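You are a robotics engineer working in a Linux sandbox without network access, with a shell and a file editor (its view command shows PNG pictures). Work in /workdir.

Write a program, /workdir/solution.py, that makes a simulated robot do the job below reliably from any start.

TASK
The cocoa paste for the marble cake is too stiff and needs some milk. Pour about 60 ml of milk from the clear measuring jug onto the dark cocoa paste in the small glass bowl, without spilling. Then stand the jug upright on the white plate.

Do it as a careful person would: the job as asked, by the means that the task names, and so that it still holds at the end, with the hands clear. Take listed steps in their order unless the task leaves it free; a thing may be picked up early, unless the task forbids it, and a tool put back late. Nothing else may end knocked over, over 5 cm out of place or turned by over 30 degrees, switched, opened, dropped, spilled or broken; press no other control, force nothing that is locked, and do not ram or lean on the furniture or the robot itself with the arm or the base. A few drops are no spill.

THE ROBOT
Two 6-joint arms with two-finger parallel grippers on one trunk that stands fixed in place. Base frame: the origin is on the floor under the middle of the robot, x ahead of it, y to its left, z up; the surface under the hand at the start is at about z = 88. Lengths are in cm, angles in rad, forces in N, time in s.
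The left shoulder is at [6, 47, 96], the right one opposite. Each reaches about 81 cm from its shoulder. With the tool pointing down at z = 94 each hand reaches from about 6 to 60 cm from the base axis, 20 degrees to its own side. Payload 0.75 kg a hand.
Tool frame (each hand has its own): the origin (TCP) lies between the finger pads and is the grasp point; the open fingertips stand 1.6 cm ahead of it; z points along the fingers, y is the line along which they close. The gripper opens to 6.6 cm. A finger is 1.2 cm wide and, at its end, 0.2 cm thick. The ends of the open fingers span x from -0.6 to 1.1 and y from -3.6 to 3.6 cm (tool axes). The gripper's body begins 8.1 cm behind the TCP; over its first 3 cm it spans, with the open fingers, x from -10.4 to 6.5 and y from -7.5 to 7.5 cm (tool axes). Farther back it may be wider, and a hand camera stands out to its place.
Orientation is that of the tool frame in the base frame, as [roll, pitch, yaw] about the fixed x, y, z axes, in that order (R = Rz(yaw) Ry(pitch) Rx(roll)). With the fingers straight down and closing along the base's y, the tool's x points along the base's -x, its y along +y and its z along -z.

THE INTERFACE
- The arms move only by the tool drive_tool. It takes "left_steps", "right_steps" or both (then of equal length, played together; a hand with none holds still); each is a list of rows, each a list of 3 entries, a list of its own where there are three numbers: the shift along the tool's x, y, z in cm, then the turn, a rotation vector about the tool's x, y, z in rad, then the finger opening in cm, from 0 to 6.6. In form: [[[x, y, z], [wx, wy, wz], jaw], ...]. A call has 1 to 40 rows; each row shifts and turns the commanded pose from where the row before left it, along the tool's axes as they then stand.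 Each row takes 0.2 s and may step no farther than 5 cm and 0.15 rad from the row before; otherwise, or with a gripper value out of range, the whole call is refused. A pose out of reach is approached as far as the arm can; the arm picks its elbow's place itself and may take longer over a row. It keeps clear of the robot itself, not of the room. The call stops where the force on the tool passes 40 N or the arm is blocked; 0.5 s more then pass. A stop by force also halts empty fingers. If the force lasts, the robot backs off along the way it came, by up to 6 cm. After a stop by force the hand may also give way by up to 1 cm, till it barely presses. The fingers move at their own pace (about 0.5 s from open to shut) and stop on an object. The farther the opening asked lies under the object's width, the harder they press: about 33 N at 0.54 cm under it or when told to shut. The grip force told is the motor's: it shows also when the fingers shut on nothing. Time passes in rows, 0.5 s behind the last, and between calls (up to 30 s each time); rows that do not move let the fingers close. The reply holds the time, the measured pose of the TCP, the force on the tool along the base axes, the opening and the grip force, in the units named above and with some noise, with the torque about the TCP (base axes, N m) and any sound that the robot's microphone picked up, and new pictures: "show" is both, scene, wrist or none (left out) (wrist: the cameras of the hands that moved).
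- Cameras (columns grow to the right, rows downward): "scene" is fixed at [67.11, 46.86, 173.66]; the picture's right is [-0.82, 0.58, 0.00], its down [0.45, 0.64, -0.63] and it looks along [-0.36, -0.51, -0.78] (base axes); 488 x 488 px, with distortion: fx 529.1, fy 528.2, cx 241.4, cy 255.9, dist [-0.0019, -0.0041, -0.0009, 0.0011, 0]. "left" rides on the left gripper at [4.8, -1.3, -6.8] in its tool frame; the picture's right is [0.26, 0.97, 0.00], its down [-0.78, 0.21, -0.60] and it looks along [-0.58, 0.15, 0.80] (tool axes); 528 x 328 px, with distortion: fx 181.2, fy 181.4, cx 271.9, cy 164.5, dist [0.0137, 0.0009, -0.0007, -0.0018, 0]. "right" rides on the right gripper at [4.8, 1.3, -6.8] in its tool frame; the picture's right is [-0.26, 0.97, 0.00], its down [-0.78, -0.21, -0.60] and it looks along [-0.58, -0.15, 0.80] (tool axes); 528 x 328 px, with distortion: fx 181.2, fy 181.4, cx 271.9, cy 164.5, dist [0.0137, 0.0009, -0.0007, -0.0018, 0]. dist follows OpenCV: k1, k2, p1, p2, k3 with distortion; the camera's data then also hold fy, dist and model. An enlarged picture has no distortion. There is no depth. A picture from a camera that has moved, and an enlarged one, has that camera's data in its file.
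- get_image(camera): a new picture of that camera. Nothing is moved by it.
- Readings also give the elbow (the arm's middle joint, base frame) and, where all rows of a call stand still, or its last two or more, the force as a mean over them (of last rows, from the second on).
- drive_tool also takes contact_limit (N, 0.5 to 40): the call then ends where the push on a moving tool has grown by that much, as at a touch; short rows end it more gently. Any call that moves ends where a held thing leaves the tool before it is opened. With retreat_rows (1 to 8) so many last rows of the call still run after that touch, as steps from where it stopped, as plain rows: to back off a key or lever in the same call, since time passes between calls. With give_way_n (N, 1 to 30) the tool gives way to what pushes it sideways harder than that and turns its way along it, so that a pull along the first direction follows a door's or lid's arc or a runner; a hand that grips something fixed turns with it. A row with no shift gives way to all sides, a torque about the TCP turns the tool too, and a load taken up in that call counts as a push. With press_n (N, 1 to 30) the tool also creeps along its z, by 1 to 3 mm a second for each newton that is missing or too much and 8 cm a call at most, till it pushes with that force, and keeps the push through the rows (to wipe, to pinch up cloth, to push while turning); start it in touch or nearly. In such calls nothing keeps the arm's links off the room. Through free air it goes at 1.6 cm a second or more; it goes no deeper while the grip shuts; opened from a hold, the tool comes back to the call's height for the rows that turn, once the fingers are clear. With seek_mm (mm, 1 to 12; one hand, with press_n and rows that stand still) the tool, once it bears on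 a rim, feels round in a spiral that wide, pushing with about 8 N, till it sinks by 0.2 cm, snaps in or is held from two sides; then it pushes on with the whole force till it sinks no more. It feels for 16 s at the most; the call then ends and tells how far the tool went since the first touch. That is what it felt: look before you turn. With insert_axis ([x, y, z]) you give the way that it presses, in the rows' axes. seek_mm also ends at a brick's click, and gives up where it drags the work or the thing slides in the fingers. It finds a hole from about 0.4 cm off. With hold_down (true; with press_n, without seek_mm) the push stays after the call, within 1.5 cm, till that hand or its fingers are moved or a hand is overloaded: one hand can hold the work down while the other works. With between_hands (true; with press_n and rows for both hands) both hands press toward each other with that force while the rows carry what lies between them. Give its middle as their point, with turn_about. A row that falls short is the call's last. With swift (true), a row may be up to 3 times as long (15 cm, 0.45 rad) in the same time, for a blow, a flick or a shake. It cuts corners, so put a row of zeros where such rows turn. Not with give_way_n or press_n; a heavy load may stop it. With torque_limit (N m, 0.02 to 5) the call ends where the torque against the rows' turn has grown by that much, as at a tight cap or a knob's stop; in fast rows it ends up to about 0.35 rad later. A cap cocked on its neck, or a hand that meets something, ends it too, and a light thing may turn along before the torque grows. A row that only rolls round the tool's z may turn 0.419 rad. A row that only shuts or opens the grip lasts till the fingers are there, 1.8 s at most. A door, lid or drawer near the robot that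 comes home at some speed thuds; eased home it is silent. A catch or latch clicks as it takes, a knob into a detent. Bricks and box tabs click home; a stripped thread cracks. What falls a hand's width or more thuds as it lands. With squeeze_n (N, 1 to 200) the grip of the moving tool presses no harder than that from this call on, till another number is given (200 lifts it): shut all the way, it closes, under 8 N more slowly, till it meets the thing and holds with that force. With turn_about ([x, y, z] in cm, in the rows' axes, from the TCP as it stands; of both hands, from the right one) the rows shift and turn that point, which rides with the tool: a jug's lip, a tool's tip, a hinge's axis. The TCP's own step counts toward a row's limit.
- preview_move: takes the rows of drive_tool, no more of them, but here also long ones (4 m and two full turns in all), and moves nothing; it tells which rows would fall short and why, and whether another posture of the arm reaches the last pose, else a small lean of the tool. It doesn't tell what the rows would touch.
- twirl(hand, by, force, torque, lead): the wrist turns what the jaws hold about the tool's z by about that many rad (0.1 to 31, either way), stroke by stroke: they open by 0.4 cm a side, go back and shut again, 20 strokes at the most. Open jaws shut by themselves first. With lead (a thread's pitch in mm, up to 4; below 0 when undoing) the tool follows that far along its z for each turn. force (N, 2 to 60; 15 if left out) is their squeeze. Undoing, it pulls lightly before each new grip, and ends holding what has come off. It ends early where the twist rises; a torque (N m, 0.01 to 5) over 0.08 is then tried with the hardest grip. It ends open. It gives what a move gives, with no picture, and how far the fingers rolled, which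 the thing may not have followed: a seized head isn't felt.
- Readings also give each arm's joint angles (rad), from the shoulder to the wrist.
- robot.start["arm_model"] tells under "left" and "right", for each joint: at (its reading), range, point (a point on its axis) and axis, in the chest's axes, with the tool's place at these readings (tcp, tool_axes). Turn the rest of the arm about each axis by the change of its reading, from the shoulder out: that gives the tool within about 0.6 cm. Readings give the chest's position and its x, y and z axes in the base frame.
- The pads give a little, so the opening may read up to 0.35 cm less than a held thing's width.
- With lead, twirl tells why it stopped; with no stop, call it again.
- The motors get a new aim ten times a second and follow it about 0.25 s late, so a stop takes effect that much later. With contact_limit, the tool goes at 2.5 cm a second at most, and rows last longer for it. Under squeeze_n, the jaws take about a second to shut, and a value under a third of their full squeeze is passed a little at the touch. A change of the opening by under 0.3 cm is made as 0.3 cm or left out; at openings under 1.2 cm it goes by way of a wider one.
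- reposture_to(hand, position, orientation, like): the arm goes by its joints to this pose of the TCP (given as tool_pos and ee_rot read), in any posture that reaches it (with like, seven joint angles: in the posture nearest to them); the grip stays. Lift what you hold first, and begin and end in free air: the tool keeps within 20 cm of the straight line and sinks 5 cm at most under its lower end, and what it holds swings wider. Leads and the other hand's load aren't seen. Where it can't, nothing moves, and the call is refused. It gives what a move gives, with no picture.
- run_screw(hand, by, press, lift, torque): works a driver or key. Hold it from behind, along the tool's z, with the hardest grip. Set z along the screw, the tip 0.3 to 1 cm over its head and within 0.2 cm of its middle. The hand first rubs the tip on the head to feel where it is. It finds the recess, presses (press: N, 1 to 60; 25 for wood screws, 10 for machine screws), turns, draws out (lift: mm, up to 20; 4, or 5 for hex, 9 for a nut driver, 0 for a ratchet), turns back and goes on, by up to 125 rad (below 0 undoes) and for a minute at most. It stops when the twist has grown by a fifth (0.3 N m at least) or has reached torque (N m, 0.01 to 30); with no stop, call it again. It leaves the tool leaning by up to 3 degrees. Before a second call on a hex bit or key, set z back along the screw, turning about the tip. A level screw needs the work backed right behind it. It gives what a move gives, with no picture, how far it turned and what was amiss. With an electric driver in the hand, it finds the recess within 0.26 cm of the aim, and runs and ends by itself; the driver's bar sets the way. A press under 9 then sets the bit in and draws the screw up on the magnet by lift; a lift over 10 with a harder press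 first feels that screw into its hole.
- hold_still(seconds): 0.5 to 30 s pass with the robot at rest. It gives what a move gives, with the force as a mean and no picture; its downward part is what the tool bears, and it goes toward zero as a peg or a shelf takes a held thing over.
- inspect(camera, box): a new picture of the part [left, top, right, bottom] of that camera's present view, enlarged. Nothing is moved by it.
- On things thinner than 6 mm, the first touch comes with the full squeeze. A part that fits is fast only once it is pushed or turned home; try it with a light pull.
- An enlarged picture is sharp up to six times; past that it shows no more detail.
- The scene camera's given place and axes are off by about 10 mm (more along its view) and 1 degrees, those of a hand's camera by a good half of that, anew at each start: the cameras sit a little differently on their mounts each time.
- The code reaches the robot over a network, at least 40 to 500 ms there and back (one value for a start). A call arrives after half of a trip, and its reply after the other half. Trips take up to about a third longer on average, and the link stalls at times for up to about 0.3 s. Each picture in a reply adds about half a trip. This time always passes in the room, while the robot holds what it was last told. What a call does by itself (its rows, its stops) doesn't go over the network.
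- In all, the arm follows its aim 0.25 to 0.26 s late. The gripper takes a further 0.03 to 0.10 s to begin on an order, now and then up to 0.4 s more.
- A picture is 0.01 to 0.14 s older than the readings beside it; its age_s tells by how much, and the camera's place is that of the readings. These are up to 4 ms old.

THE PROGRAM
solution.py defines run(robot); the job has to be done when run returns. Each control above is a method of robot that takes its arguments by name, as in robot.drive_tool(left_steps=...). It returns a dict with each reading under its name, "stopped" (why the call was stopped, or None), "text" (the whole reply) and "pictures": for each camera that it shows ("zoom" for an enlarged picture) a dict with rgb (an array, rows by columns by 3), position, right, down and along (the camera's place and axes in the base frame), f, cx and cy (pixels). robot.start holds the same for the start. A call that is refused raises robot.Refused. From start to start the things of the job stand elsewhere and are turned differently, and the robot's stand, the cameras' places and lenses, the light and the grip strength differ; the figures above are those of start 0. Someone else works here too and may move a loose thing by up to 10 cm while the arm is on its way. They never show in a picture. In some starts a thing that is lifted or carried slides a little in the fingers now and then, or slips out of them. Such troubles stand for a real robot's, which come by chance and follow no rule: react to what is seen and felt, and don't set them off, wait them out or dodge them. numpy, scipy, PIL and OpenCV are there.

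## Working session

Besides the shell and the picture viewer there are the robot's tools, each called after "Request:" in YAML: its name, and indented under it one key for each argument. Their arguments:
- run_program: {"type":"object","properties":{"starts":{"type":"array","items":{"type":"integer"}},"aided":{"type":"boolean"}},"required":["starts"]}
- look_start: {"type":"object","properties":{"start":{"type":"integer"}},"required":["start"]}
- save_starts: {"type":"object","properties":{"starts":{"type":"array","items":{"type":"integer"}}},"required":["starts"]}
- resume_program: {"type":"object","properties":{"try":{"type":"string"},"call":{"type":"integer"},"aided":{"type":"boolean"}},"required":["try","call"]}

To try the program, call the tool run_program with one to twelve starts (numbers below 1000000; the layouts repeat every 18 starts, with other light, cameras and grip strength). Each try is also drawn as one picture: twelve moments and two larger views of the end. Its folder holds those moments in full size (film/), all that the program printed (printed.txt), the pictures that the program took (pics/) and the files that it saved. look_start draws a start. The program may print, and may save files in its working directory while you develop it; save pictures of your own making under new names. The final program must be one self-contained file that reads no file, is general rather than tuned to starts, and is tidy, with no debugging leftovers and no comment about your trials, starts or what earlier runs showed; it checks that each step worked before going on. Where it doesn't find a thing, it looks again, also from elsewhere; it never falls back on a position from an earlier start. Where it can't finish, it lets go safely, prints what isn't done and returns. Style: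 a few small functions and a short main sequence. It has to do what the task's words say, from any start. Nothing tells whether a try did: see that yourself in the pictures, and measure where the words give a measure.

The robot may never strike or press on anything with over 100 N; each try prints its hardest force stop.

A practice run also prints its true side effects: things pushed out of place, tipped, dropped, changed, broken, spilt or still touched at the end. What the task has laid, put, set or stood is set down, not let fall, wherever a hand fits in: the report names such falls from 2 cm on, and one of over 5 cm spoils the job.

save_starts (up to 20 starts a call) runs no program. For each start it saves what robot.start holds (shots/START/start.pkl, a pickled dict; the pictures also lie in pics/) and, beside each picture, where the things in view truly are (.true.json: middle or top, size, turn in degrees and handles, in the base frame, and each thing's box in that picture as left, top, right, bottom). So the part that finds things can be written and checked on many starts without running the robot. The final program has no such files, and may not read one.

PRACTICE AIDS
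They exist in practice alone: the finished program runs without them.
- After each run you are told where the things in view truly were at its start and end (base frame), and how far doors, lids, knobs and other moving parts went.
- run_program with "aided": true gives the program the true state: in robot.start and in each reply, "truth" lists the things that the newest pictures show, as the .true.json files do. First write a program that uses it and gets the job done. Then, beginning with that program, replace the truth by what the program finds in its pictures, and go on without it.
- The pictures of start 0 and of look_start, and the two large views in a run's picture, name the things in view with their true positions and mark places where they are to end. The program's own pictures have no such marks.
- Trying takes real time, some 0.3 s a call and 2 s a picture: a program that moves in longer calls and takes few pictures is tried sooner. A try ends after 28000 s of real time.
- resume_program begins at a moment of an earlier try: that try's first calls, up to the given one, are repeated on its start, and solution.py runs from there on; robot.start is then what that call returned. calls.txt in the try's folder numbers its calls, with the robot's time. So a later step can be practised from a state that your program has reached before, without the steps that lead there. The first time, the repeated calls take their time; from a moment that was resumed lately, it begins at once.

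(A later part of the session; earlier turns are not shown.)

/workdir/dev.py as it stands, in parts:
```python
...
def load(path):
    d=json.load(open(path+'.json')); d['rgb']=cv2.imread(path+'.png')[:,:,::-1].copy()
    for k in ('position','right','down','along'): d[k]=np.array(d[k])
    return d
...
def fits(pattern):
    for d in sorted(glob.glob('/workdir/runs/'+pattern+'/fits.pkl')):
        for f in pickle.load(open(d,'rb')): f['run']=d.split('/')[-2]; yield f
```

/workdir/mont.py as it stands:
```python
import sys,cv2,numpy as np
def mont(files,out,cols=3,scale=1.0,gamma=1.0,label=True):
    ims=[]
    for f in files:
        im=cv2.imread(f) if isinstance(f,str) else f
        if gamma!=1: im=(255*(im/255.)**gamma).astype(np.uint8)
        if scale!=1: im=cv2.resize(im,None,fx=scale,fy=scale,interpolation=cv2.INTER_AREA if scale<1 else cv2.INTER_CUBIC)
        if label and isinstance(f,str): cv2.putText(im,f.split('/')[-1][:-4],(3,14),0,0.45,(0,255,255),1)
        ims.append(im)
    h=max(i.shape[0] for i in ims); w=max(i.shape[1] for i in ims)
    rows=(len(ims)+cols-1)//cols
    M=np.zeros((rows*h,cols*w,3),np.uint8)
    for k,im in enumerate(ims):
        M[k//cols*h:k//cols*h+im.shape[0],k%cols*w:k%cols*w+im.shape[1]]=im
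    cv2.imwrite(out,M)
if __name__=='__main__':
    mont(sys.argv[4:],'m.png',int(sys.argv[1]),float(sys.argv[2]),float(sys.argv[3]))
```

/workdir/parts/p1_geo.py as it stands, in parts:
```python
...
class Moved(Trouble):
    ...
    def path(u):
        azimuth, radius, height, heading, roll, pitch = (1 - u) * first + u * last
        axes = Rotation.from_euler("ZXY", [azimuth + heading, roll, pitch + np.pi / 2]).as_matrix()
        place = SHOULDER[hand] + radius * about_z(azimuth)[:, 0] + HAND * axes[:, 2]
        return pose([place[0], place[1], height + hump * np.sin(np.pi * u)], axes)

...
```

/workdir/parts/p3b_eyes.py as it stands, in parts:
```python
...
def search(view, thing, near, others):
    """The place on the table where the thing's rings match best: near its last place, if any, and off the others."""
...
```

```bash
cd /workdir; for s in 215 216; do echo == $s; cat runs/019_start$s/printed.txt | head; cut -c1-170 runs/019_start$s/dev.txt | grep -v settle; done
```

```text
== 215
Trying again: the milk in the jug is not to be seen.
Poured 62 ml.
   0.0 survey
   1.9     jaw left 3.6 gap 3.61 [ 30.08  47.04 117.24] 
   9.4     jaw right 3.6 gap 3.61 [ 25.81 -13.38 117.67] 
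  17.3   o001 plate [64.17  6.69 86.14] 0.80 
  17.3   o002 fit_st [36.86 10.03 86.53] yaw 21.5 tilt 0.7 ml 119.1 g 0.83 w 0.72 moved 0.2 1deg 
  17.3   o003 bowl [ 38.9  -21.05  87.89] 0.66 
  17.3 pick_up Grip(hand='left', side=-1)
  30.6   o004 bowl [ 38.8  -21.16  88.02] 0.67 
  30.6   o005 aim_at [36.13  9.99 87.02] yaw 20.4 tilt 2.8 ml 125.0 g 0.77 w 0.51 moved 1.3 3deg 
  34.2   o006 aim_at [35.8   9.68 87.19] yaw 20.8 tilt 2.4 ml 121.1 g 0.69 w 0.68 moved 0.4 1deg 
  40.3   o007 aim_at [36.18  9.55 87.2 ] yaw 20.7 tilt 2.5 ml 117.7 g 0.53 w 0.02 moved 0.4 0deg 
  46.5     jaw left 0.0 gap 0.94 [44.93 12.66 96.79] 
  46.5   o008 align_ [36.95 10.17 87.91] yaw 20.7 tilt 0.7 ml 118.1 g 0.83 w 0.70 moved 1.2 3deg 
  46.5 carry [33.71  5.75 88.  ] yaw 0.0 tilt 0.0 6.0
  46.5   o009 bowl [ 38.49 -21.38  87.84] 0.67 
  57.2 put_down [33.71  5.75 88.  ]
  57.2   o010 watch [33.85  6.16 94.39] yaw 0.2 tilt 1.8 ml 121.3 g 0.84 w 0.70 moved 0.6 3deg 
  59.8   o011 watch [33.9   5.87 91.83] yaw 0.5 tilt 0.4 ml 120.7 g 0.84 w 0.70 moved 0.2 1deg 
  63.9 withdraw
  66.1     jaw left 3.6 gap 3.63 [42.65  5.38 96.77] 
  82.1 look_round
  82.1   o012 bowl [ 38.42 -21.46  87.92] 0.66 
  82.1   o013 plate [63.86  6.47 87.45] 0.80 
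  82.1   o014 fit_st [33.45  5.58 87.93] yaw 0.3 tilt 0.7 ml 116.9 g 0.86 w 0.71 moved 0.2 0deg 
  82.1 pick_up Grip(hand='right', side=1)
  95.5   o015 bowl [ 38.4  -21.45  87.91] 0.47 
  95.5   o016 bowl [ 38.42 -21.44  87.91] 0.46 
  95.5   o017 aim_at [33.13  4.89 86.53] yaw 0.5 tilt 2.5 ml 129.1 g 0.81 w 0.60 moved 1.6 2deg 
 100.5   o018 aim_at [32.95  5.1  86.77] yaw 0.2 tilt 2.4 ml 118.2 g 0.61 w 0.78 moved 0.3 0deg 
 108.5   o019 aim_at [32.78  5.37 87.22] yaw 0.2 tilt 2.6 ml 115.9 g 0.40 w 0.02 moved 0.4 1deg 
 120.2     jaw right 0.0 gap 0.94 [42.42  5.77 95.78] 
 120.2   o020 align_ [33.42  6.12 87.87] yaw 1.0 tilt 0.5 ml 117.0 g 0.77 w 0.70 moved 1.4 3deg 
 120.2 pour
 120.2 carry [ 38.1  -21.98 106.44] yaw -100.0 tilt 0.0
 120.2   o021 bowl [ 37.74 -21.97  88.37] 0.55 
 120.2   o022 bowl [ 37.7  -21.97  88.4 ] 0.55 
 137.7   o023 bowl [ 38.   -21.81  88.12] 0.50 
 137.7   o024 bowl [ 38.   -21.8   88.12] 0.51 
 145.5   o025 bowl [ 37.1  -19.49  86.78] 0.66 
 145.5   o026 bowl [ 37.08 -19.46  86.8 ] 0.64 
 153.4   o027 watch [ 36.43 -21.1  105.42] yaw -94.1 tilt 1.7 ml 121.3 g 0.63 w 0.17 moved 0.9 6deg 
 153.4   o028 watch [ 36.46 -21.03 105.38] yaw -93.8 tilt 1.7 ml 121.0 g 0.64 w 0.17 moved 0.9 6deg 
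 153.4   o029 watch [ 36.43 -21.1  105.42] yaw -94.1 tilt 1.7 ml 121.4 g 0.63 w 0.17 moved 0.9 6deg 
 163.7   o030 watch [ 35.14 -28.07 105.6 ] yaw -98.7 tilt 41.2 ml 124.6 g 0.62 w 0.69 moved 0.6 1deg 
 163.7   o031 bowl [ 37.9  -21.87  88.21] 0.42 
 163.7   o032 bowl [ 25.41 -27.02  87.28] 0.35 
 172.9   o033 watch [ 34.79 -32.53 104.58] yaw -101.4 tilt 60.8 ml 125.2 g 0.54 w 0.58 moved 0.2 2deg 
 172.9   o034 watch [ 34.27 -33.07 105.25] yaw -102.0 tilt 61.4 ml 123.2 g 0.54 w 0.58 moved 1.1 2deg 
 172.9   o035 watch [ 34.46 -32.88 105.  ] yaw -102.1 tilt 61.1 ml 124.3 g 0.54 w 0.58 moved 1.1 6deg 
 172.9   o036 bowl [ 37.86 -21.87  88.22] 0.39 
 172.9   o037 bowl [ 27.09 -24.25  88.38] 0.37 
 179.6   o038 watch [ 34.48 -33.03 104.04] yaw -100.3 tilt 62.1 ml 124.4 g 0.55 w 0.59 moved 0.3 0deg 
 183.7   o039 watch [ 34.41 -33.07 103.88] yaw -99.7 tilt 64.2 ml 119.5 g 0.56 w 0.59 moved 0.2 1deg 
 188.0   o040 watch [ 34.6  -33.58 103.45] yaw -100.4 tilt 65.4 ml 116.9 g 0.55 w 0.59 moved 0.2 0deg 
 188.0 trickle
 192.8   o041 watch [ 34.58 -33.99 103.11] yaw -100.2 tilt 67.4 ml 116.4 g 0.55 w 0.62 moved 0.1 0deg 
 197.8   o042 watch [ 34.56 -34.42 102.69] yaw -100.4 tilt 69.3 ml 113.6 g 0.52 w 0.61 moved 0.1 0deg 
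 202.8   o043 watch [ 34.49 -34.86 102.67] yaw -101.0 tilt 71.1 ml 109.0 g 0.52 w 0.61 moved 0.1 0deg 
 207.9   o044 watch [ 34.45 -35.38 102.86] yaw -101.6 tilt 73.3 ml 95.6 g 0.54 w 0.62 moved 0.0 0deg 
 212.4   o045 watch [ 34.5  -35.55 103.02] yaw -100.7 tilt 74.3 ml 76.9 g 0.53 w 0.63 moved 0.0 1deg 
 216.6   o046 watch [ 34.53 -35.57 102.99] yaw -100.5 tilt 74.4 ml 68.5 g 0.52 w 0.63 moved 0.0 0deg 
 220.8   o047 watch [ 34.49 -35.65 103.  ] yaw -100.4 tilt 74.6 ml 64.7 g 0.50 w 0.63 moved 0.0 0deg 
 220.8 let_go
 220.8 carry [33.45  5.53 88.  ] yaw -90.0 tilt 0.0 6.0
 229.0   o048 bowl [ 37.95 -21.8   88.12] 0.56 
 229.0   o049 bowl [ 38.01 -21.79  88.08] 0.55 
 238.1 put_down [33.45  5.53 88.  ]
 238.1   o050 watch [31.18  5.02 94.53] yaw -86.4 tilt 2.5 ml 67.9 g 0.56 w 0.02 moved 0.5 3deg 
 238.1   o051 watch [30.98  4.75 94.75] yaw -86.5 tilt 2.6 ml 68.5 g 0.56 w 0.03 moved 0.8 3deg 
 238.1   o052 watch [31.55  5.49 94.15] yaw -86.3 tilt 2.3 ml 68.1 g 0.55 w 0.02 moved 0.7 4deg 
 242.3   o053 watch [33.57  5.69 92.16] yaw -86.5 tilt 1.2 ml 76.2 g 0.59 w 0.08 moved 0.2 1deg 
 253.3 withdraw
 255.5     jaw right 3.6 gap 3.54 [34.53 -3.26 94.57] 
 274.2 look_round
 274.2   o054 bowl [ 38.23 -21.59  87.83] 0.67 
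 274.2   o055 bowl [ 38.21 -21.63  87.86] 0.67 
 274.2   o056 plate [63.6   6.25 87.46] 0.80 
 274.2   o057 fit_st [33.85  6.22 88.17] yaw -87.6 tilt 0.7 ml 72.0 g 0.89 w 0.71 moved 0.2 1deg 
 274.2 pick_up Grip(hand='right', side=1)
 291.2   o058 bowl [ 38.31 -21.52  87.75] 0.85 
 291.2   o059 aim_at [37.26  5.33 88.69] yaw -88.5 tilt 2.7 ml 74.1 g 0.84 w 0.77 moved 3.0 3deg 
 294.9   o060 aim_at [36.89  5.7  88.84] yaw -88.0 tilt 2.9 ml 70.0 g 0.65 w 0.76 moved 0.5 1deg 
 306.2   o061 aim_at [36.21  6.1  88.88] yaw -87.7 tilt 3.0 ml 68.5 g 0.46 w 0.00 moved 0.8 0deg 
 308.4   o062 aim_at [36.11  6.09 88.31] yaw -87.7 tilt 2.8 ml 68.5 g 0.45 w 0.00 moved 0.5 0deg 
 312.9   o063 aim_at [35.99  6.09 87.87] yaw -87.7 tilt 2.6 ml 68.5 g 0.43 w 0.00 moved 0.4 0deg 
 321.1     jaw right 0.0 gap 0.76 [35.99 -3.16 97.18] 
 321.1   o064 align_ [34.04  5.94 88.33] yaw -90.4 tilt 0.6 ml 60.9 g 0.51 w 0.11 moved 2.1 4deg 
 321.1 pour
 321.1 carry [ 38.26 -21.83 106.44] yaw -100.0 tilt 0.0
 321.1   o065 bowl [ 38.29 -21.55  87.79] 0.83 
 332.2   o066 bowl [ 37.86 -21.92  88.26] 0.48 
 332.2   o067 bowl [ 37.84 -21.91  88.28] 0.49 
 340.3   o068 bowl [ 37.05 -19.48  86.77] 0.65 
 340.3   o069 bowl [ 37.07 -19.47  86.81] 0.64 
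 348.1   o070 watch [ 35.71 -20.58 105.51] yaw -96.9 tilt 4.6 ml 68.4 g 0.62 w 0.15 moved 1.6 5deg 
 348.1   o071 watch [ 35.69 -20.59 105.53] yaw -96.9 tilt 4.6 ml 68.5 g 0.62 w 0.16 moved 1.6 5deg 
 348.1   o072 watch [ 35.71 -20.58 105.51] yaw -96.9 tilt 4.6 ml 68.4 g 0.62 w 0.15 moved 1.6 5deg 
 356.6   o073 watch [ 34.44 -28.59 103.95] yaw -95.4 tilt 43.9 ml 78.4 g 0.57 w 0.68 moved 1.2 2deg 
 356.6   o074 bowl [ 37.98 -21.77  88.13] 0.44 
 356.6   o075 bowl [ 38.47 -21.77  88.16] 0.42 
 366.5   o076 watch [ 34.38 -33.31 103.62] yaw -100.0 tilt 64.7 ml 73.0 g 0.54 w 0.57 moved 0.1 1deg 
 366.5   o077 bowl [ 37.95 -20.68  87.77] 0.38 
 366.5   o078 bowl [ 25.76 -26.74  87.9 ] 0.32 
 372.9   o079 watch [ 34.44 -34.   103.11] yaw -100.9 tilt 67.7 ml 71.7 g 0.54 w 0.58 moved 0.1 1deg 
 377.1   o080 watch [ 34.36 -34.12 102.81] yaw -99.6 tilt 69.1 ml 72.9 g 0.56 w 0.60 moved 0.1 0deg 
 381.3   o081 watch [ 34.41 -34.46 102.67] yaw -99.3 tilt 70.1 ml 69.9 g 0.55 w 0.59 moved 0.1 0deg 
 381.3 trickle
 385.9   o082 watch [ 34.36 -34.7  102.62] yaw -97.9 tilt 70.9 ml 68.5 g 0.55 w 0.59 moved 0.1 1deg 
 390.2   o083 watch [ 34.33 -34.84 102.6 ] yaw -97.1 tilt 71.6 ml 68.0 g 0.53 w 0.60 moved 0.0 0deg 
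 394.6   o084 watch [ 34.33 -34.86 102.58] yaw -97.0 tilt 71.9 ml 67.1 g 0.53 w 0.63 moved 0.0 0deg 
 399.2   o085 watch [ 34.28 -35.1  102.73] yaw -97.4 tilt 72.7 ml 66.1 g 0.52 w 0.62 moved 0.0 0deg 
 403.4   o086 watch [ 34.26 -35.22 102.81] yaw -98.7 tilt 73.0 ml 67.5 g 0.51 w 0.59 moved 0.0 0deg 
 407.8   o087 watch [ 34.33 -35.3  102.94] yaw -99.4 tilt 73.5 ml 67.2 g 0.50 w 0.60 moved 0.0 0deg 
 412.1   o088 watch [ 34.27 -35.45 103.04] yaw -99.6 tilt 74.0 ml 67.4 g 0.51 w 0.63 moved 0.0 0deg 
 416.6   o089 watch [ 34.19 -35.63 103.13] yaw -99.8 tilt 74.8 ml 67.4 g 0.52 w 0.64 moved 0.0 0deg 
 420.9   o090 watch [ 34.17 -35.67 103.12] yaw -99.0 tilt 75.1 ml 68.0 g 0.53 w 0.64 moved 0.0 0deg 
 425.2   o091 watch [ 34.19 -35.71 103.12] yaw -99.7 tilt 75.2 ml 67.9 g 0.51 w 0.64 moved 0.0 0deg 
 429.8   o092 watch [ 34.23 -35.75 103.16] yaw -99.8 tilt 75.6 ml 62.9 g 0.53 w 0.62 moved 0.1 0deg 
 434.0   o093 watch [ 34.26 -35.79 103.17] yaw -99.5 tilt 75.9 ml 58.1 g 0.55 w 0.64 moved 0.0 0deg 
 439.2   o094 watch [ 34.39 -34.54 102.27] yaw -97.9 tilt 70.8 ml 57.5 g 0.54 w 0.61 moved 0.0 0deg 
 446.9 carry [33.45  5.53 88.  ] yaw -100.0 tilt 0.0 6.0
 446.9   o095 bowl [ 38.1  -21.69  87.98] 0.55 
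 446.9   o096 bowl [ 37.99 -21.76  88.12] 0.55 
 457.0 put_down [33.45  5.53 88.  ]
 457.0   o097 watch [31.11  5.45 93.12] yaw -100.7 tilt 7.7 ml 57.4 g 0.50 w 0.01 moved 1.0 6deg 
 457.0   o098 watch [30.5   5.82 93.78] yaw -98.8 tilt 6.6 ml 57.6 g 0.55 w 0.01 moved 1.2 3deg 
 457.0   o099 watch [30.51  6.02 93.83] yaw -98.3 tilt 6.3 ml 62.2 g 0.57 w 0.02 moved 1.7 6deg 
 461.5   o100 watch [33.5   5.34 91.81] yaw -99.7 tilt 0.3 ml 58.7 g 0.52 w 0.07 moved 0.2 1deg 
 465.8 withdraw
 467.9     jaw right 3.6 gap 3.63 [33.6  -3.87 97.19] 
 486.6 look_round
 486.6   o101 bowl [ 38.26 -21.56  87.8 ] 0.67 
 486.6   o102 bowl [ 38.19 -21.64  87.89] 0.68 
 486.6   o103 plate [63.6   6.25 87.46] 0.80 
 486.6   o104 fit_st [33.29  5.37 88.22] yaw -100.5 tilt 0.5 ml 64.3 g 0.83 w 0.56 moved 0.2 1deg 
 486.6 pick_up Grip(hand='left', side=1)
 504.8   o105 bowl [ 38.11 -21.72  87.98] 0.68 
 504.8   o106 aim_at [34.74  5.27 88.75] yaw -100.6 tilt 2.2 ml 66.0 g 0.82 w 0.29 moved 1.7 2deg 
 508.5   o107 aim_at [34.7   5.13 89.07] yaw -100.5 tilt 3.0 ml 71.1 g 0.75 w 0.64 moved 0.4 1deg 
 513.2   o108 aim_at [34.8   5.47 89.35] yaw -100.9 tilt 3.6 ml 69.3 g 0.59 w 0.52 moved 0.3 1deg 
 519.4     jaw left 0.0 gap 0.90 [33.18 -4.43 97.84] 
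 519.4   o109 align_ [33.75  5.48 88.2 ] yaw -97.1 tilt 1.1 ml 60.2 g 0.66 w 0.15 moved 0.9 5deg 
 519.4 stand_on_plate
 519.4 carry [63.91  6.1  88.6 ] yaw -140.0 tilt 0.0 6.0
 519.4   o110 bowl [ 38.54 -21.75  87.83] 0.68 
 534.0   o111 plate [63.91  6.08 87.46] 0.64 
 534.0   o112 plate [63.91  6.09 87.46] 0.63 
 534.0 put_down [63.91  6.08 88.6 ]
 534.0   o113 watch [63.21  6.23 92.56] yaw -136.8 tilt 5.7 ml 66.7 g 0.77 w 0.39 moved 1.0 6deg 
 540.6   o114 watch [64.18  6.07 92.3 ] yaw -137.2 tilt 0.1 ml 64.6 g 0.75 w 0.39 moved 0.3 1deg 
 547.1 withdraw
 549.3     jaw left 3.6 gap 3.59 [56.42 -1.26 98.27] 
 566.0   o115 fit_st [63.44  5.75 88.25] yaw -136.2 tilt 0.5 ml 64.7 g 0.88 w 0.33 moved 0.0 0deg 
 566.0 end; calls 313 real 2770 s
== 216
Trying again: the bowl has been moved.
Poured 60 ml.
   0.0 survey
   1.9     jaw left 3.6 gap 3.60 [ 28.32  21.34 117.63] 
  11.6     jaw right 3.6 gap 3.60 [ 30.02 -47.02 115.85] 
  16.5   o001 plate [63.14 17.04 85.15] 0.85 
  16.5   o002 fit_st [37.85 22.86 86.24] yaw 82.6 tilt 0.9 ml 100.3 g 0.83 w 0.70 moved 0.2 1deg 
  16.5   o003 bowl [ 45.72 -13.36  87.68] 0.88 
  16.5 pick_up Grip(hand='left', side=-1)
  29.2   o004 bowl [ 45.76 -13.33  87.6 ] 0.89 
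  29.2   o005 aim_at [39.94 22.39 88.77] yaw 84.3 tilt 2.8 ml 123.6 g 0.57 w 0.55 moved 1.9 3deg 
  33.0   o006 aim_at [39.71 21.7  89.05] yaw 84.2 tilt 5.1 ml 107.0 g 0.58 w 0.78 moved 1.0 2deg 
  39.6   o007 aim_at [39.83 20.99 88.68] yaw 84.3 tilt 5.4 ml 115.0 g 0.44 w 0.00 moved 0.9 1deg 
  45.8     jaw left 0.0 gap 0.87 [40.04 29.93 98.25] 
  45.8   o008 align_ [38.   22.93 88.03] yaw 83.5 tilt 1.4 ml 98.7 g 0.78 w 0.69 moved 2.6 6deg 
  45.8 carry [33.55  3.84 88.  ] yaw 120.0 tilt 0.0 6.0
  45.8   o009 bowl [ 46.16 -14.46  87.58] 0.89 
  59.5 put_down [33.55  3.84 88.  ]
  59.5   o010 watch [32.21  4.43 92.7 ] yaw 121.7 tilt 5.7 ml 99.1 g 0.80 w 0.68 moved 1.1 6deg 
  62.2   o011 watch [33.64  4.49 91.53] yaw 122.9 tilt 0.8 ml 100.6 g 0.81 w 0.67 moved 0.3 1deg 
  67.4 withdraw
  69.6     jaw left 3.6 gap 3.57 [28.8  11.09 98.19] 
  88.0 look_round
  88.0   o012 bowl [ 46.17 -14.46  87.58] 0.89 
  88.0   o013 plate [63.58 15.95 86.85] 0.85 
  88.0   o014 fit_st [33.55  3.81 87.84] yaw 122.9 tilt 1.0 ml 105.2 g 0.88 w 0.66 moved 0.2 1deg 
  88.0 pick_up Grip(hand='right', side=-1)
 105.1   o015 bowl [ 46.16 -14.47  87.59] 0.89 
 105.1   o016 aim_at [34.58  2.44 87.53] yaw 121.7 tilt 2.1 ml 111.0 g 0.81 w 0.76 moved 2.1 2deg 
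 108.7   o017 aim_at [34.98  2.46 87.68] yaw 121.7 tilt 1.6 ml 112.2 g 0.68 w 0.77 moved 0.3 1deg 
 113.4   o018 aim_at [35.16  3.06 87.93] yaw 121.9 tilt 1.4 ml 121.1 g 0.54 w 0.66 moved 0.6 1deg 
 115.6   o019 aim_at [35.13  3.1  87.95] yaw 121.2 tilt 1.7 ml 119.4 g 0.54 w 0.64 moved 0.2 1deg 
 121.8     jaw right 0.0 gap 0.93 [30.55 11.21 97.44] 
 121.8   o020 align_ [33.81  3.57 88.09] yaw 121.2 tilt 1.0 ml 100.4 g 0.82 w 0.67 moved 1.6 1deg 
 121.8 pour
 121.8 carry [ 46.64 -14.76 106.44] yaw -160.0 tilt 0.0
 121.8   o021 bowl [ 46.93 -14.65  87.59] 0.89 
 139.4   o022 bowl [ 46.86 -14.77  88.05] 0.49 
 139.4   o023 bowl [ 46.88 -14.74  87.94] 0.50 
 147.5   o024 bowl [ 48.13 -12.3   87.76] 0.62 
 147.5   o025 bowl [ 47.56 -11.62  88.09] 0.64 
 155.4 pour
 155.4 carry [ 47.26 -11.67 106.44] yaw -170.0 tilt 0.0
 155.4   o026 bowl [ 46.85 -14.76  87.94] 0.48 
 155.4   o027 bowl [ 46.86 -14.74  87.88] 0.48 
 159.8   o028 bowl [ 46.57 -13.8   87.56] 0.26 
 159.8   o029 bowl [ 54.33 -21.71  87.58] 0.21 
 168.0   o030 bowl [ 47.56 -11.65  88.06] 0.64 
 168.0   o031 bowl [ 48.16 -12.32  87.74] 0.63 
 176.0   o032 watch [ 48.12 -12.13 104.51] yaw -172.9 tilt 1.4 ml 116.7 g 0.60 w 0.09 moved 0.4 3deg 
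 176.0   o033 watch [ 48.13 -12.12 104.5 ] yaw -173.0 tilt 1.4 ml 117.6 g 0.60 w 0.08 moved 0.4 3deg 
 176.0   o034 watch [ 48.11 -12.13 104.51] yaw -172.9 tilt 1.4 ml 117.2 g 0.59 w 0.09 moved 0.4 3deg 
 186.0   o035 watch [ 38.48 -12.68 106.48] yaw -170.5 tilt 40.9 ml 109.1 g 0.63 w 0.37 moved 0.2 2deg 
 186.0   o036 bowl [ 46.91 -14.7   87.77] 0.39 
 186.0   o037 bowl [49.48 -6.69 88.02] 0.26 
 195.1   o038 watch [ 34.78 -13.56 103.9 ] yaw -169.7 tilt 60.2 ml 98.5 g 0.70 w 0.63 moved 0.5 0deg 
 195.1   o039 bowl [ 46.77 -14.81  88.16] 0.42 
 195.1   o040 bowl [43.41 -9.35 87.94] 0.35 
 201.7   o041 watch [ 33.9  -14.04 103.45] yaw -169.7 tilt 63.5 ml 99.0 g 0.71 w 0.64 moved 0.1 1deg 
 206.1   o042 watch [ 33.17 -14.27 103.1 ] yaw -170.2 tilt 67.5 ml 96.1 g 0.65 w 0.70 moved 0.0 1deg 
 206.1   o043 watch [ 33.25 -14.17 102.86] yaw -172.5 tilt 68.0 ml 97.5 g 0.66 w 0.71 moved 0.5 1deg 
 206.1   o044 watch [ 33.18 -14.25 103.06] yaw -170.2 tilt 67.7 ml 96.3 g 0.65 w 0.70 moved 0.8 4deg 
 210.2   o045 watch [ 33.23 -14.23 103.07] yaw -170.2 tilt 67.7 ml 95.4 g 0.65 w 0.71 moved 0.1 0deg 
 210.2 trickle
 215.2   o046 watch [ 32.94 -14.22 102.78] yaw -169.9 tilt 69.1 ml 99.3 g 0.64 w 0.69 moved 0.0 0deg 
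 220.0   o047 watch [ 32.49 -14.2  102.64] yaw -169.1 tilt 71.1 ml 97.8 g 0.61 w 0.69 moved 0.1 1deg 
 225.2   o048 watch [ 32.16 -14.23 102.82] yaw -169.8 tilt 73.1 ml 85.5 g 0.59 w 0.71 moved 0.1 0deg 
 230.4   o049 watch [ 31.89 -14.13 102.88] yaw -169.0 tilt 74.1 ml 66.4 g 0.60 w 0.75 moved 0.1 1deg 
 235.3   o050 watch [ 31.49 -14.12 103.05] yaw -167.4 tilt 76.4 ml 47.6 g 0.59 w 0.74 moved 0.0 0deg 
 239.8   o051 watch [ 31.49 -14.05 103.01] yaw -167.0 tilt 76.4 ml 42.7 g 0.61 w 0.66 moved 0.0 0deg 
 244.1   o052 watch [ 31.29 -14.12 103.01] yaw -167.4 tilt 77.5 ml 34.9 g 0.60 w 0.61 moved 0.0 0deg 
 249.2   o053 watch [ 32.38 -14.07 101.83] yaw -168.0 tilt 73.4 ml 36.1 g 0.62 w 0.79 moved 0.1 1deg 
 257.1 carry [38.32 12.6  88.  ] yaw -180.0 tilt 0.0 6.0
 257.1   o054 bowl [ 46.91 -14.66  87.65] 0.28 
 257.1   o055 bowl [40.54 -3.86 88.03] 0.22 
 267.6 put_down [38.32 12.6  88.  ]
 267.6   o056 watch [38.81 12.28 93.74] yaw 176.8 tilt 2.3 ml 29.8 g 0.65 w 0.51 moved 1.0 2deg 
 267.6   o057 watch [38.69 12.09 93.93] yaw 179.0 tilt 1.9 ml 37.9 g 0.66 w 0.51 moved 1.3 1deg 
 267.6   o058 watch [38.71 12.13 93.82] yaw 178.7 tilt 1.7 ml 40.7 g 0.65 w 0.51 moved 0.6 3deg 
 272.7   o059 watch [38.32 12.49 91.98] yaw 177.9 tilt 0.3 ml 30.9 g 0.61 w 0.43 moved 0.2 1deg 
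 288.3 withdraw
 290.6     jaw right 3.6 gap 3.60 [29.72 12.61 95.13] 
 310.4 look_round
 310.4   o060 bowl [ 46.85 -14.75  87.78] 0.89 
 310.4   o061 bowl [ 46.83 -14.76  87.8 ] 0.89 
 310.4   o062 plate [64.35 15.76 86.85] 0.85 
 310.4   o063 fit_st [38.6  12.71 88.16] yaw 179.6 tilt 1.1 ml 21.4 g 0.88 w 0.67 moved 0.2 0deg 
 310.4 pick_up Grip(hand='left', side=1)
 323.6   o064 bowl [ 46.86 -14.74  87.71] 0.88 
 323.6   o065 aim_at [38.27 13.62 86.76] yaw 178.7 tilt 3.2 ml 41.9 g 0.81 w 0.65 moved 1.8 3deg 
 327.6   o066 aim_at [37.68 13.04 87.02] yaw 177.9 tilt 3.3 ml 47.2 g 0.72 w 0.80 moved 0.8 1deg 
 332.9   o067 aim_at [37.55 12.21 87.61] yaw 177.3 tilt 3.1 ml 42.1 g 0.53 w 0.59 moved 0.9 1deg 
 337.6   o068 aim_at [37.68 12.05 87.66] yaw 177.3 tilt 3.1 ml 34.7 g 0.51 w 0.56 moved 0.2 0deg 
 343.9     jaw left 0.0 gap 0.66 [27.82 12.06 96.57] 
 343.9   o069 align_ [38.83 12.79 88.07] yaw 179.7 tilt 1.0 ml 26.6 g 0.85 w 0.70 moved 1.9 4deg 
 343.9 stand_on_plate
 343.9 carry [63.56 15.44 88.6 ] yaw -150.0 tilt 0.0 6.0
 343.9   o070 bowl [ 46.06 -15.06  87.73] 0.89 
 357.7   o071 plate [63.55 15.42 86.88] 0.64 
 357.7   o072 plate [63.56 15.44 86.87] 0.64 
 357.7 put_down [63.56 15.44 88.6 ]
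 357.7   o073 watch [62.3  16.38 93.62] yaw -146.6 tilt 7.5 ml 48.2 g 0.73 w 0.41 moved 1.2 8deg 
 357.7   o074 watch [62.34 16.44 93.51] yaw -146.6 tilt 7.8 ml 49.9 g 0.74 w 0.39 moved 1.3 8deg 
 357.7   o075 watch [62.3  16.38 93.62] yaw -146.6 tilt 7.6 ml 48.2 g 0.73 w 0.41 moved 1.2 8deg 
 364.1   o076 watch [63.8  15.97 92.16] yaw -145.9 tilt 0.5 ml 48.1 g 0.72 w 0.32 moved 0.5 1deg 
 369.1 withdraw
 371.3     jaw left 3.6 gap 3.63 [55.28  8.52 98.08] 
 389.1   o077 fit_st [63.31 15.09 88.11] yaw -145.8 tilt 0.4 ml 37.1 g 0.90 w 0.40 moved 0.1 0deg 
 389.1 end; calls 198 real 2000 s
```

```bash
cd /workdir
cat > t21.py <<'E'
from dev import *
import re
rows=[]
for d in sorted(glob.glob('runs/01[6-9]_start*/dev.txt')):
    if '214' in d: continue
    F={f['n']:f for f in pickle.load(open(d.replace('dev.txt','fits.pkl'),'rb'))} if os.path.exists(d.replace('dev.txt','fits.pkl')) else {}
    for name in ('bowl','plate'):
        ref=None; stage=''
        for l in open(d):
            m=re.match(r'\s*[\d.]+ (\w+)',l)
            if m: stage=m.group(1)
            m=re.search(r'o(\d+) %s \[\s*([-\d.]+)\s+([-\d.]+)\s+([-\d.]+)\s*\] ([\d.]+)'%name,l)
            if not m or int(m.group(1)) not in F: continue
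            p=np.array([float(m.group(i)) for i in (2,3,4)]); s=float(m.group(5)); f=F[int(m.group(1))]
            scene=f['pic']['position'][2]>150
            if ref is None: ref=p
            rows.append((name,scene,s,norm(p[:2]-ref[:2]),norm(p[:2]-f['guess'][:2]),stage,d.split('/')[1],int(m.group(1))))
            if scene and s>0.6 and norm(p[:2]-ref[:2])<4: ref=p
for name in ('bowl','plate'):
  for scene in (True,False):
    R=[r for r in rows if r[0]==name and r[1]==scene]
    print(name,'scene' if scene else 'hand',len(R))
    for lo in np.arange(0.1,0.95,0.05):
        B=[r for r in R if lo<=r[2]<lo+0.05]
        if B: e=np.array([r[3] for r in B]); print('  %.2f n=%3d  err<1.5: %3d  1.5-3.5: %3d  >3.5: %3d'%(lo,len(B),(e<1.5).sum(),((e>=1.5)&(e<3.5)).sum(),(e>=3.5).sum()))
print([ (r[2],round(r[3],1),r[5],r[6],r[7]) for r in rows if r[1] and r[2]>0.4 and r[3]>3])
E
python3 t21.py; ls shots | wc -l; ls shots/0 shots/0/pics; ls runs/019_start214/pics | head -20
```

```text
bowl scene 445
  0.20 n=  2  err<1.5:   0  1.5-3.5:   0  >3.5:   2
  0.25 n=  3  err<1.5:   2  1.5-3.5:   0  >3.5:   1
  0.30 n=  3  err<1.5:   0  1.5-3.5:   0  >3.5:   3
  0.35 n=  4  err<1.5:   3  1.5-3.5:   0  >3.5:   1
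  0.40 n=  6  err<1.5:   6  1.5-3.5:   0  >3.5:   0
  0.45 n= 10  err<1.5:  10  1.5-3.5:   0  >3.5:   0
  0.50 n=  8  err<1.5:   8  1.5-3.5:   0  >3.5:   0
  0.55 n= 12  err<1.5:  12  1.5-3.5:   0  >3.5:   0
  0.60 n= 25  err<1.5:  25  1.5-3.5:   0  >3.5:   0
  0.65 n= 35  err<1.5:  35  1.5-3.5:   0  >3.5:   0
  0.70 n= 24  err<1.5:  24  1.5-3.5:   0  >3.5:   0
  0.75 n= 14  err<1.5:  14  1.5-3.5:   0  >3.5:   0
  0.80 n= 73  err<1.5:  66  1.5-3.5:   7  >3.5:   0
  0.85 n=207  err<1.5: 186  1.5-3.5:  13  >3.5:   8
  0.90 n= 19  err<1.5:  17  1.5-3.5:   2  >3.5:   0
bowl hand 17
  0.25 n=  1  err<1.5:   0  1.5-3.5:   0  >3.5:   1
  0.55 n=  1  err<1.5:   0  1.5-3.5:   0  >3.5:   1
  0.60 n=  8  err<1.5:   0  1.5-3.5:   7  >3.5:   1
  0.65 n=  1  err<1.5:   0  1.5-3.5:   1  >3.5:   0
  0.70 n=  1  err<1.5:   0  1.5-3.5:   0  >3.5:   1
  0.75 n=  1  err<1.5:   0  1.5-3.5:   1  >3.5:   0
  0.80 n=  2  err<1.5:   2  1.5-3.5:   0  >3.5:   0
  0.85 n=  1  err<1.5:   1  1.5-3.5:   0  >3.5:   0
plate scene 157
  0.45 n=  4  err<1.5:   4  1.5-3.5:   0  >3.5:   0
  0.50 n=  2  err<1.5:   2  1.5-3.5:   0  >3.5:   0
  0.55 n= 10  err<1.5:   8  1.5-3.5:   2  >3.5:   0
  0.60 n= 22  err<1.5:  21  1.5-3.5:   1  >3.5:   0
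  0.65 n= 10  err<1.5:   9  1.5-3.5:   1  >3.5:   0
  0.70 n= 28  err<1.5:  18  1.5-3.5:   5  >3.5:   5
  0.75 n= 32  err<1.5:  24  1.5-3.5:   7  >3.5:   1
  0.80 n= 41  err<1.5:  34  1.5-3.5:   6  >3.5:   1
  0.85 n=  8  err<1.5:   7  1.5-3.5:   1  >3.5:   0
plate hand 8
  0.10 n=  1  err<1.5:   0  1.5-3.5:   0  >3.5:   1
  0.40 n=  1  err<1.5:   0  1.5-3.5:   0  >3.5:   1
  0.50 n=  1  err<1.5:   0  1.5-3.5:   0  >3.5:   1
  0.55 n=  2  err<1.5:   0  1.5-3.5:   2  >3.5:   0
  0.60 n=  1  err<1.5:   0  1.5-3.5:   0  >3.5:   1
  0.70 n=  2  err<1.5:   0  1.5-3.5:   2  >3.5:   0
[(0.86, np.float64(3.6), 'carry', '016_start135', 17), (0.76, np.float64(3.7), 'look_round', '016_start135', 23), (0.87, np.float64(3.6), 'carry', '017_start12', 10), (0.82, np.float64(3.7), 'look_round', '017_start12', 14), (0.88, np.float64(5.9), 'carry', '017_start16', 10), (0.89, np.float64(5.9), 'look_round', '017_start16', 13), (0.88, np.float64(6.0), 'look_round', '017_start16', 16), (0.88, np.float64(5.9), 'look_round', '017_start16', 19), (0.89, np.float64(5.9), 'look_round', '017_start16', 22), (0.89, np.float64(5.9), 'look_round', '017_start16', 25), (0.75, np.float64(6.0), 'look_round', '017_start16', 14), (0.75, np.float64(6.0), 'look_round', '017_start16', 17), (0.75, np.float64(6.0), 'look_round', '017_start16', 20), (0.75, np.float64(6.0), 'look_round', '017_start16', 23), (0.75, np.float64(6.0), 'look_round', '017_start16', 26)]
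58
shots/0:
pics
start.pkl

shots/0/pics:
000_left.json
000_left.png
000_left.true.json
000_right.json
000_right.png
000_right.true.json
000_scene.json
000_scene.png
000_scene.true.json
000_left.json
000_left.png
000_right.json
000_right.png
000_scene.json
000_scene.png
004_zoom.json
004_zoom.png
008_zoom.json
008_zoom.png
009_zoom.json
009_zoom.png
010_zoom.json
010_zoom.png
011_zoom.json
011_zoom.png
012_zoom.json
012_zoom.png
013_zoom.json
013_zoom.png
```

Request:
save_starts:
  starts: [214,215,300,301,302,303,304,305,306,307,308,309,310,311,312,313,314,315,316,317]

```text
shots/214: start.pkl, pics/000_scene.true.json, pics/000_right.true.json, pics/000_left.true.json
shots/215: start.pkl, pics/000_scene.true.json, pics/000_right.true.json, pics/000_left.true.json
shots/300: start.pkl, pics/000_scene.true.json, pics/000_right.true.json, pics/000_left.true.json
shots/301: start.pkl, pics/000_scene.true.json, pics/000_right.true.json, pics/000_left.true.json
shots/302: start.pkl, pics/000_scene.true.json, pics/000_right.true.json, pics/000_left.true.json
shots/303: start.pkl, pics/000_scene.true.json, pics/000_right.true.json, pics/000_left.true.json
shots/304: start.pkl, pics/000_scene.true.json, pics/000_right.true.json, pics/000_left.true.json
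shots/305: start.pkl, pics/000_scene.true.json, pics/000_right.true.json, pics/000_left.true.json
shots/306: start.pkl, pics/000_scene.true.json, pics/000_right.true.json, pics/000_left.true.json
shots/307: start.pkl, pics/000_scene.true.json, pics/000_right.true.json, pics/000_left.true.json
shots/308: start.pkl, pics/000_scene.true.json, pics/000_right.true.json, pics/000_left.true.json
shots/309: start.pkl, pics/000_scene.true.json, pics/000_right.true.json, pics/000_left.true.json
shots/310: start.pkl, pics/000_scene.true.json, pics/000_right.true.json, pics/000_left.true.json
shots/311: start.pkl, pics/000_scene.true.json, pics/000_right.true.json, pics/000_left.true.json
shots/312: start.pkl, pics/000_scene.true.json, pics/000_right.true.json, pics/000_left.true.json
shots/313: start.pkl, pics/000_scene.true.json, pics/000_right.true.json, pics/000_left.true.json
shots/314: start.pkl, pics/000_scene.true.json, pics/000_right.true.json, pics/000_left.true.json
shots/315: start.pkl, pics/000_scene.true.json, pics/000_right.true.json, pics/000_left.true.json
shots/316: start.pkl, pics/000_scene.true.json, pics/000_right.true.json, pics/000_left.true.json
shots/317: start.pkl, pics/000_scene.true.json, pics/000_right.true.json, pics/000_left.true.json
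```

Request:
save_starts:
  starts: [318,319,320,321,322,323,324,325,326,327,328,329,330,331,332,333,334,335,336,337]

```text
shots/318: start.pkl, pics/000_scene.true.json, pics/000_right.true.json, pics/000_left.true.json
shots/319: start.pkl, pics/000_scene.true.json, pics/000_right.true.json, pics/000_left.true.json
shots/320: start.pkl, pics/000_scene.true.json, pics/000_right.true.json, pics/000_left.true.json
shots/321: start.pkl, pics/000_scene.true.json, pics/000_right.true.json, pics/000_left.true.json
shots/322: start.pkl, pics/000_scene.true.json, pics/000_right.true.json, pics/000_left.true.json
shots/323: start.pkl, pics/000_scene.true.json, pics/000_right.true.json, pics/000_left.true.json
shots/324: start.pkl, pics/000_scene.true.json, pics/000_right.true.json, pics/000_left.true.json
shots/325: start.pkl, pics/000_scene.true.json, pics/000_right.true.json, pics/000_left.true.json
shots/326: start.pkl, pics/000_scene.true.json, pics/000_right.true.json, pics/000_left.true.json
shots/327: start.pkl, pics/000_scene.true.json, pics/000_right.true.json, pics/000_left.true.json
shots/328: start.pkl, pics/000_scene.true.json, pics/000_right.true.json, pics/000_left.true.json
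shots/329: start.pkl, pics/000_scene.true.json, pics/000_right.true.json, pics/000_left.true.json
shots/330: start.pkl, pics/000_scene.true.json, pics/000_right.true.json, pics/000_left.true.json
shots/331: start.pkl, pics/000_scene.true.json, pics/000_right.true.json, pics/000_left.true.json
shots/332: start.pkl, pics/000_scene.true.json, pics/000_right.true.json, pics/000_left.true.json
shots/333: start.pkl, pics/000_scene.true.json, pics/000_right.true.json, pics/000_left.true.json
shots/334: start.pkl, pics/000_scene.true.json, pics/000_right.true.json, pics/000_left.true.json
shots/335: start.pkl, pics/000_scene.true.json, pics/000_right.true.json, pics/000_left.true.json
shots/336: start.pkl, pics/000_scene.true.json, pics/000_right.true.json, pics/000_left.true.json
shots/337: start.pkl, pics/000_scene.true.json, pics/000_right.true.json, pics/000_left.true.json
```

Request:
save_starts:
  starts: [338,339,340,341,342,343,344,345,346,347,348,349,350,351,352,353,354,355,356,357]

```text
shots/338: start.pkl, pics/000_scene.true.json, pics/000_right.true.json, pics/000_left.true.json
shots/339: start.pkl, pics/000_scene.true.json, pics/000_right.true.json, pics/000_left.true.json
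shots/340: start.pkl, pics/000_scene.true.json, pics/000_right.true.json, pics/000_left.true.json
shots/341: start.pkl, pics/000_scene.true.json, pics/000_right.true.json, pics/000_left.true.json
shots/342: start.pkl, pics/000_scene.true.json, pics/000_right.true.json, pics/000_left.true.json
shots/343: start.pkl, pics/000_scene.true.json, pics/000_right.true.json, pics/000_left.true.json
shots/344: start.pkl, pics/000_scene.true.json, pics/000_right.true.json, pics/000_left.true.json
shots/345: start.pkl, pics/000_scene.true.json, pics/000_right.true.json, pics/000_left.true.json
shots/346: start.pkl, pics/000_scene.true.json, pics/000_right.true.json, pics/000_left.true.json
shots/347: start.pkl, pics/000_scene.true.json, pics/000_right.true.json, pics/000_left.true.json
shots/348: start.pkl, pics/000_scene.true.json, pics/000_right.true.json, pics/000_left.true.json
shots/349: start.pkl, pics/000_scene.true.json, pics/000_right.true.json, pics/000_left.true.json
shots/350: start.pkl, pics/000_scene.true.json, pics/000_right.true.json, pics/000_left.true.json
shots/351: start.pkl, pics/000_scene.true.json, pics/000_right.true.json, pics/000_left.true.json
shots/352: start.pkl, pics/000_scene.true.json, pics/000_right.true.json, pics/000_left.true.json
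shots/353: start.pkl, pics/000_scene.true.json, pics/000_right.true.json, pics/000_left.true.json
shots/354: start.pkl, pics/000_scene.true.json, pics/000_right.true.json, pics/000_left.true.json
shots/355: start.pkl, pics/000_scene.true.json, pics/000_right.true.json, pics/000_left.true.json
shots/356: start.pkl, pics/000_scene.true.json, pics/000_right.true.json, pics/000_left.true.json
shots/357: start.pkl, pics/000_scene.true.json, pics/000_right.true.json, pics/000_left.true.json
```

```bash
cd /workdir; python3 mont.py 2 1.3 0.8 runs/019_start214/pics/004_zoom.png runs/019_start215/pics/000_scene.png; cat shots/0/pics/000_scene.true.json | head -c 1500
```

```text
{"time_s": 0.0, "things": [{"name": "measuring jug", "centre": [39.1, 23.6, 95.2], "size": [17.3, 12.0, 14.5], "yaw": 83.0, "tilt": 0, "foot_top_z": [88.0, 102.5], "handles": [[40.0, 31.5, 96.0]], "box": [258, 318, 340, 440]}, {"name": "small glass bowl", "centre": [46.6, -14.2, 92.5], "size": [17.1, 17.1, 9.0], "yaw": -17.0, "tilt": 0, "foot_top_z": [88.0, 97.0], "box": [97, 217, 188, 299]}, {"name": "side plate", "centre": [64.0, 16.0, 89.0], "size": [20.0, 19.7, 2.0], "yaw": -90.0, "tilt": 0, "foot_top_z": [88.0, 90.0], "box": [80, 388, 207, 512]}, {"name": "oven glove", "centre": [35.7, -76.9, 89.4], "size": [29.2, 18.0, 2.8], "yaw": -86.0, "tilt": 0, "foot_top_z": [88.0, 90.8], "box": [34, 71, 127, 140]}, {"name": "whisk", "centre": [53.5, 36.0, 90.7], "size": [28.9, 5.6, 5.3], "yaw": -87.0, "tilt": 0, "foot_top_z": [88.0, 93.3], "handles": [[52.9, 44.0, 89.4]], "box": [211, 436, 278, 512]}, {"name": "pastry brush", "centre": [63.0, -44.5, 88.6], "size": [20.6, 3.6, 1.1], "yaw": -2.0, "tilt": 0, "foot_top_z": [88.0, 89.1], "handles": [[59.1, -44.4, 88.5]]}]}
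```

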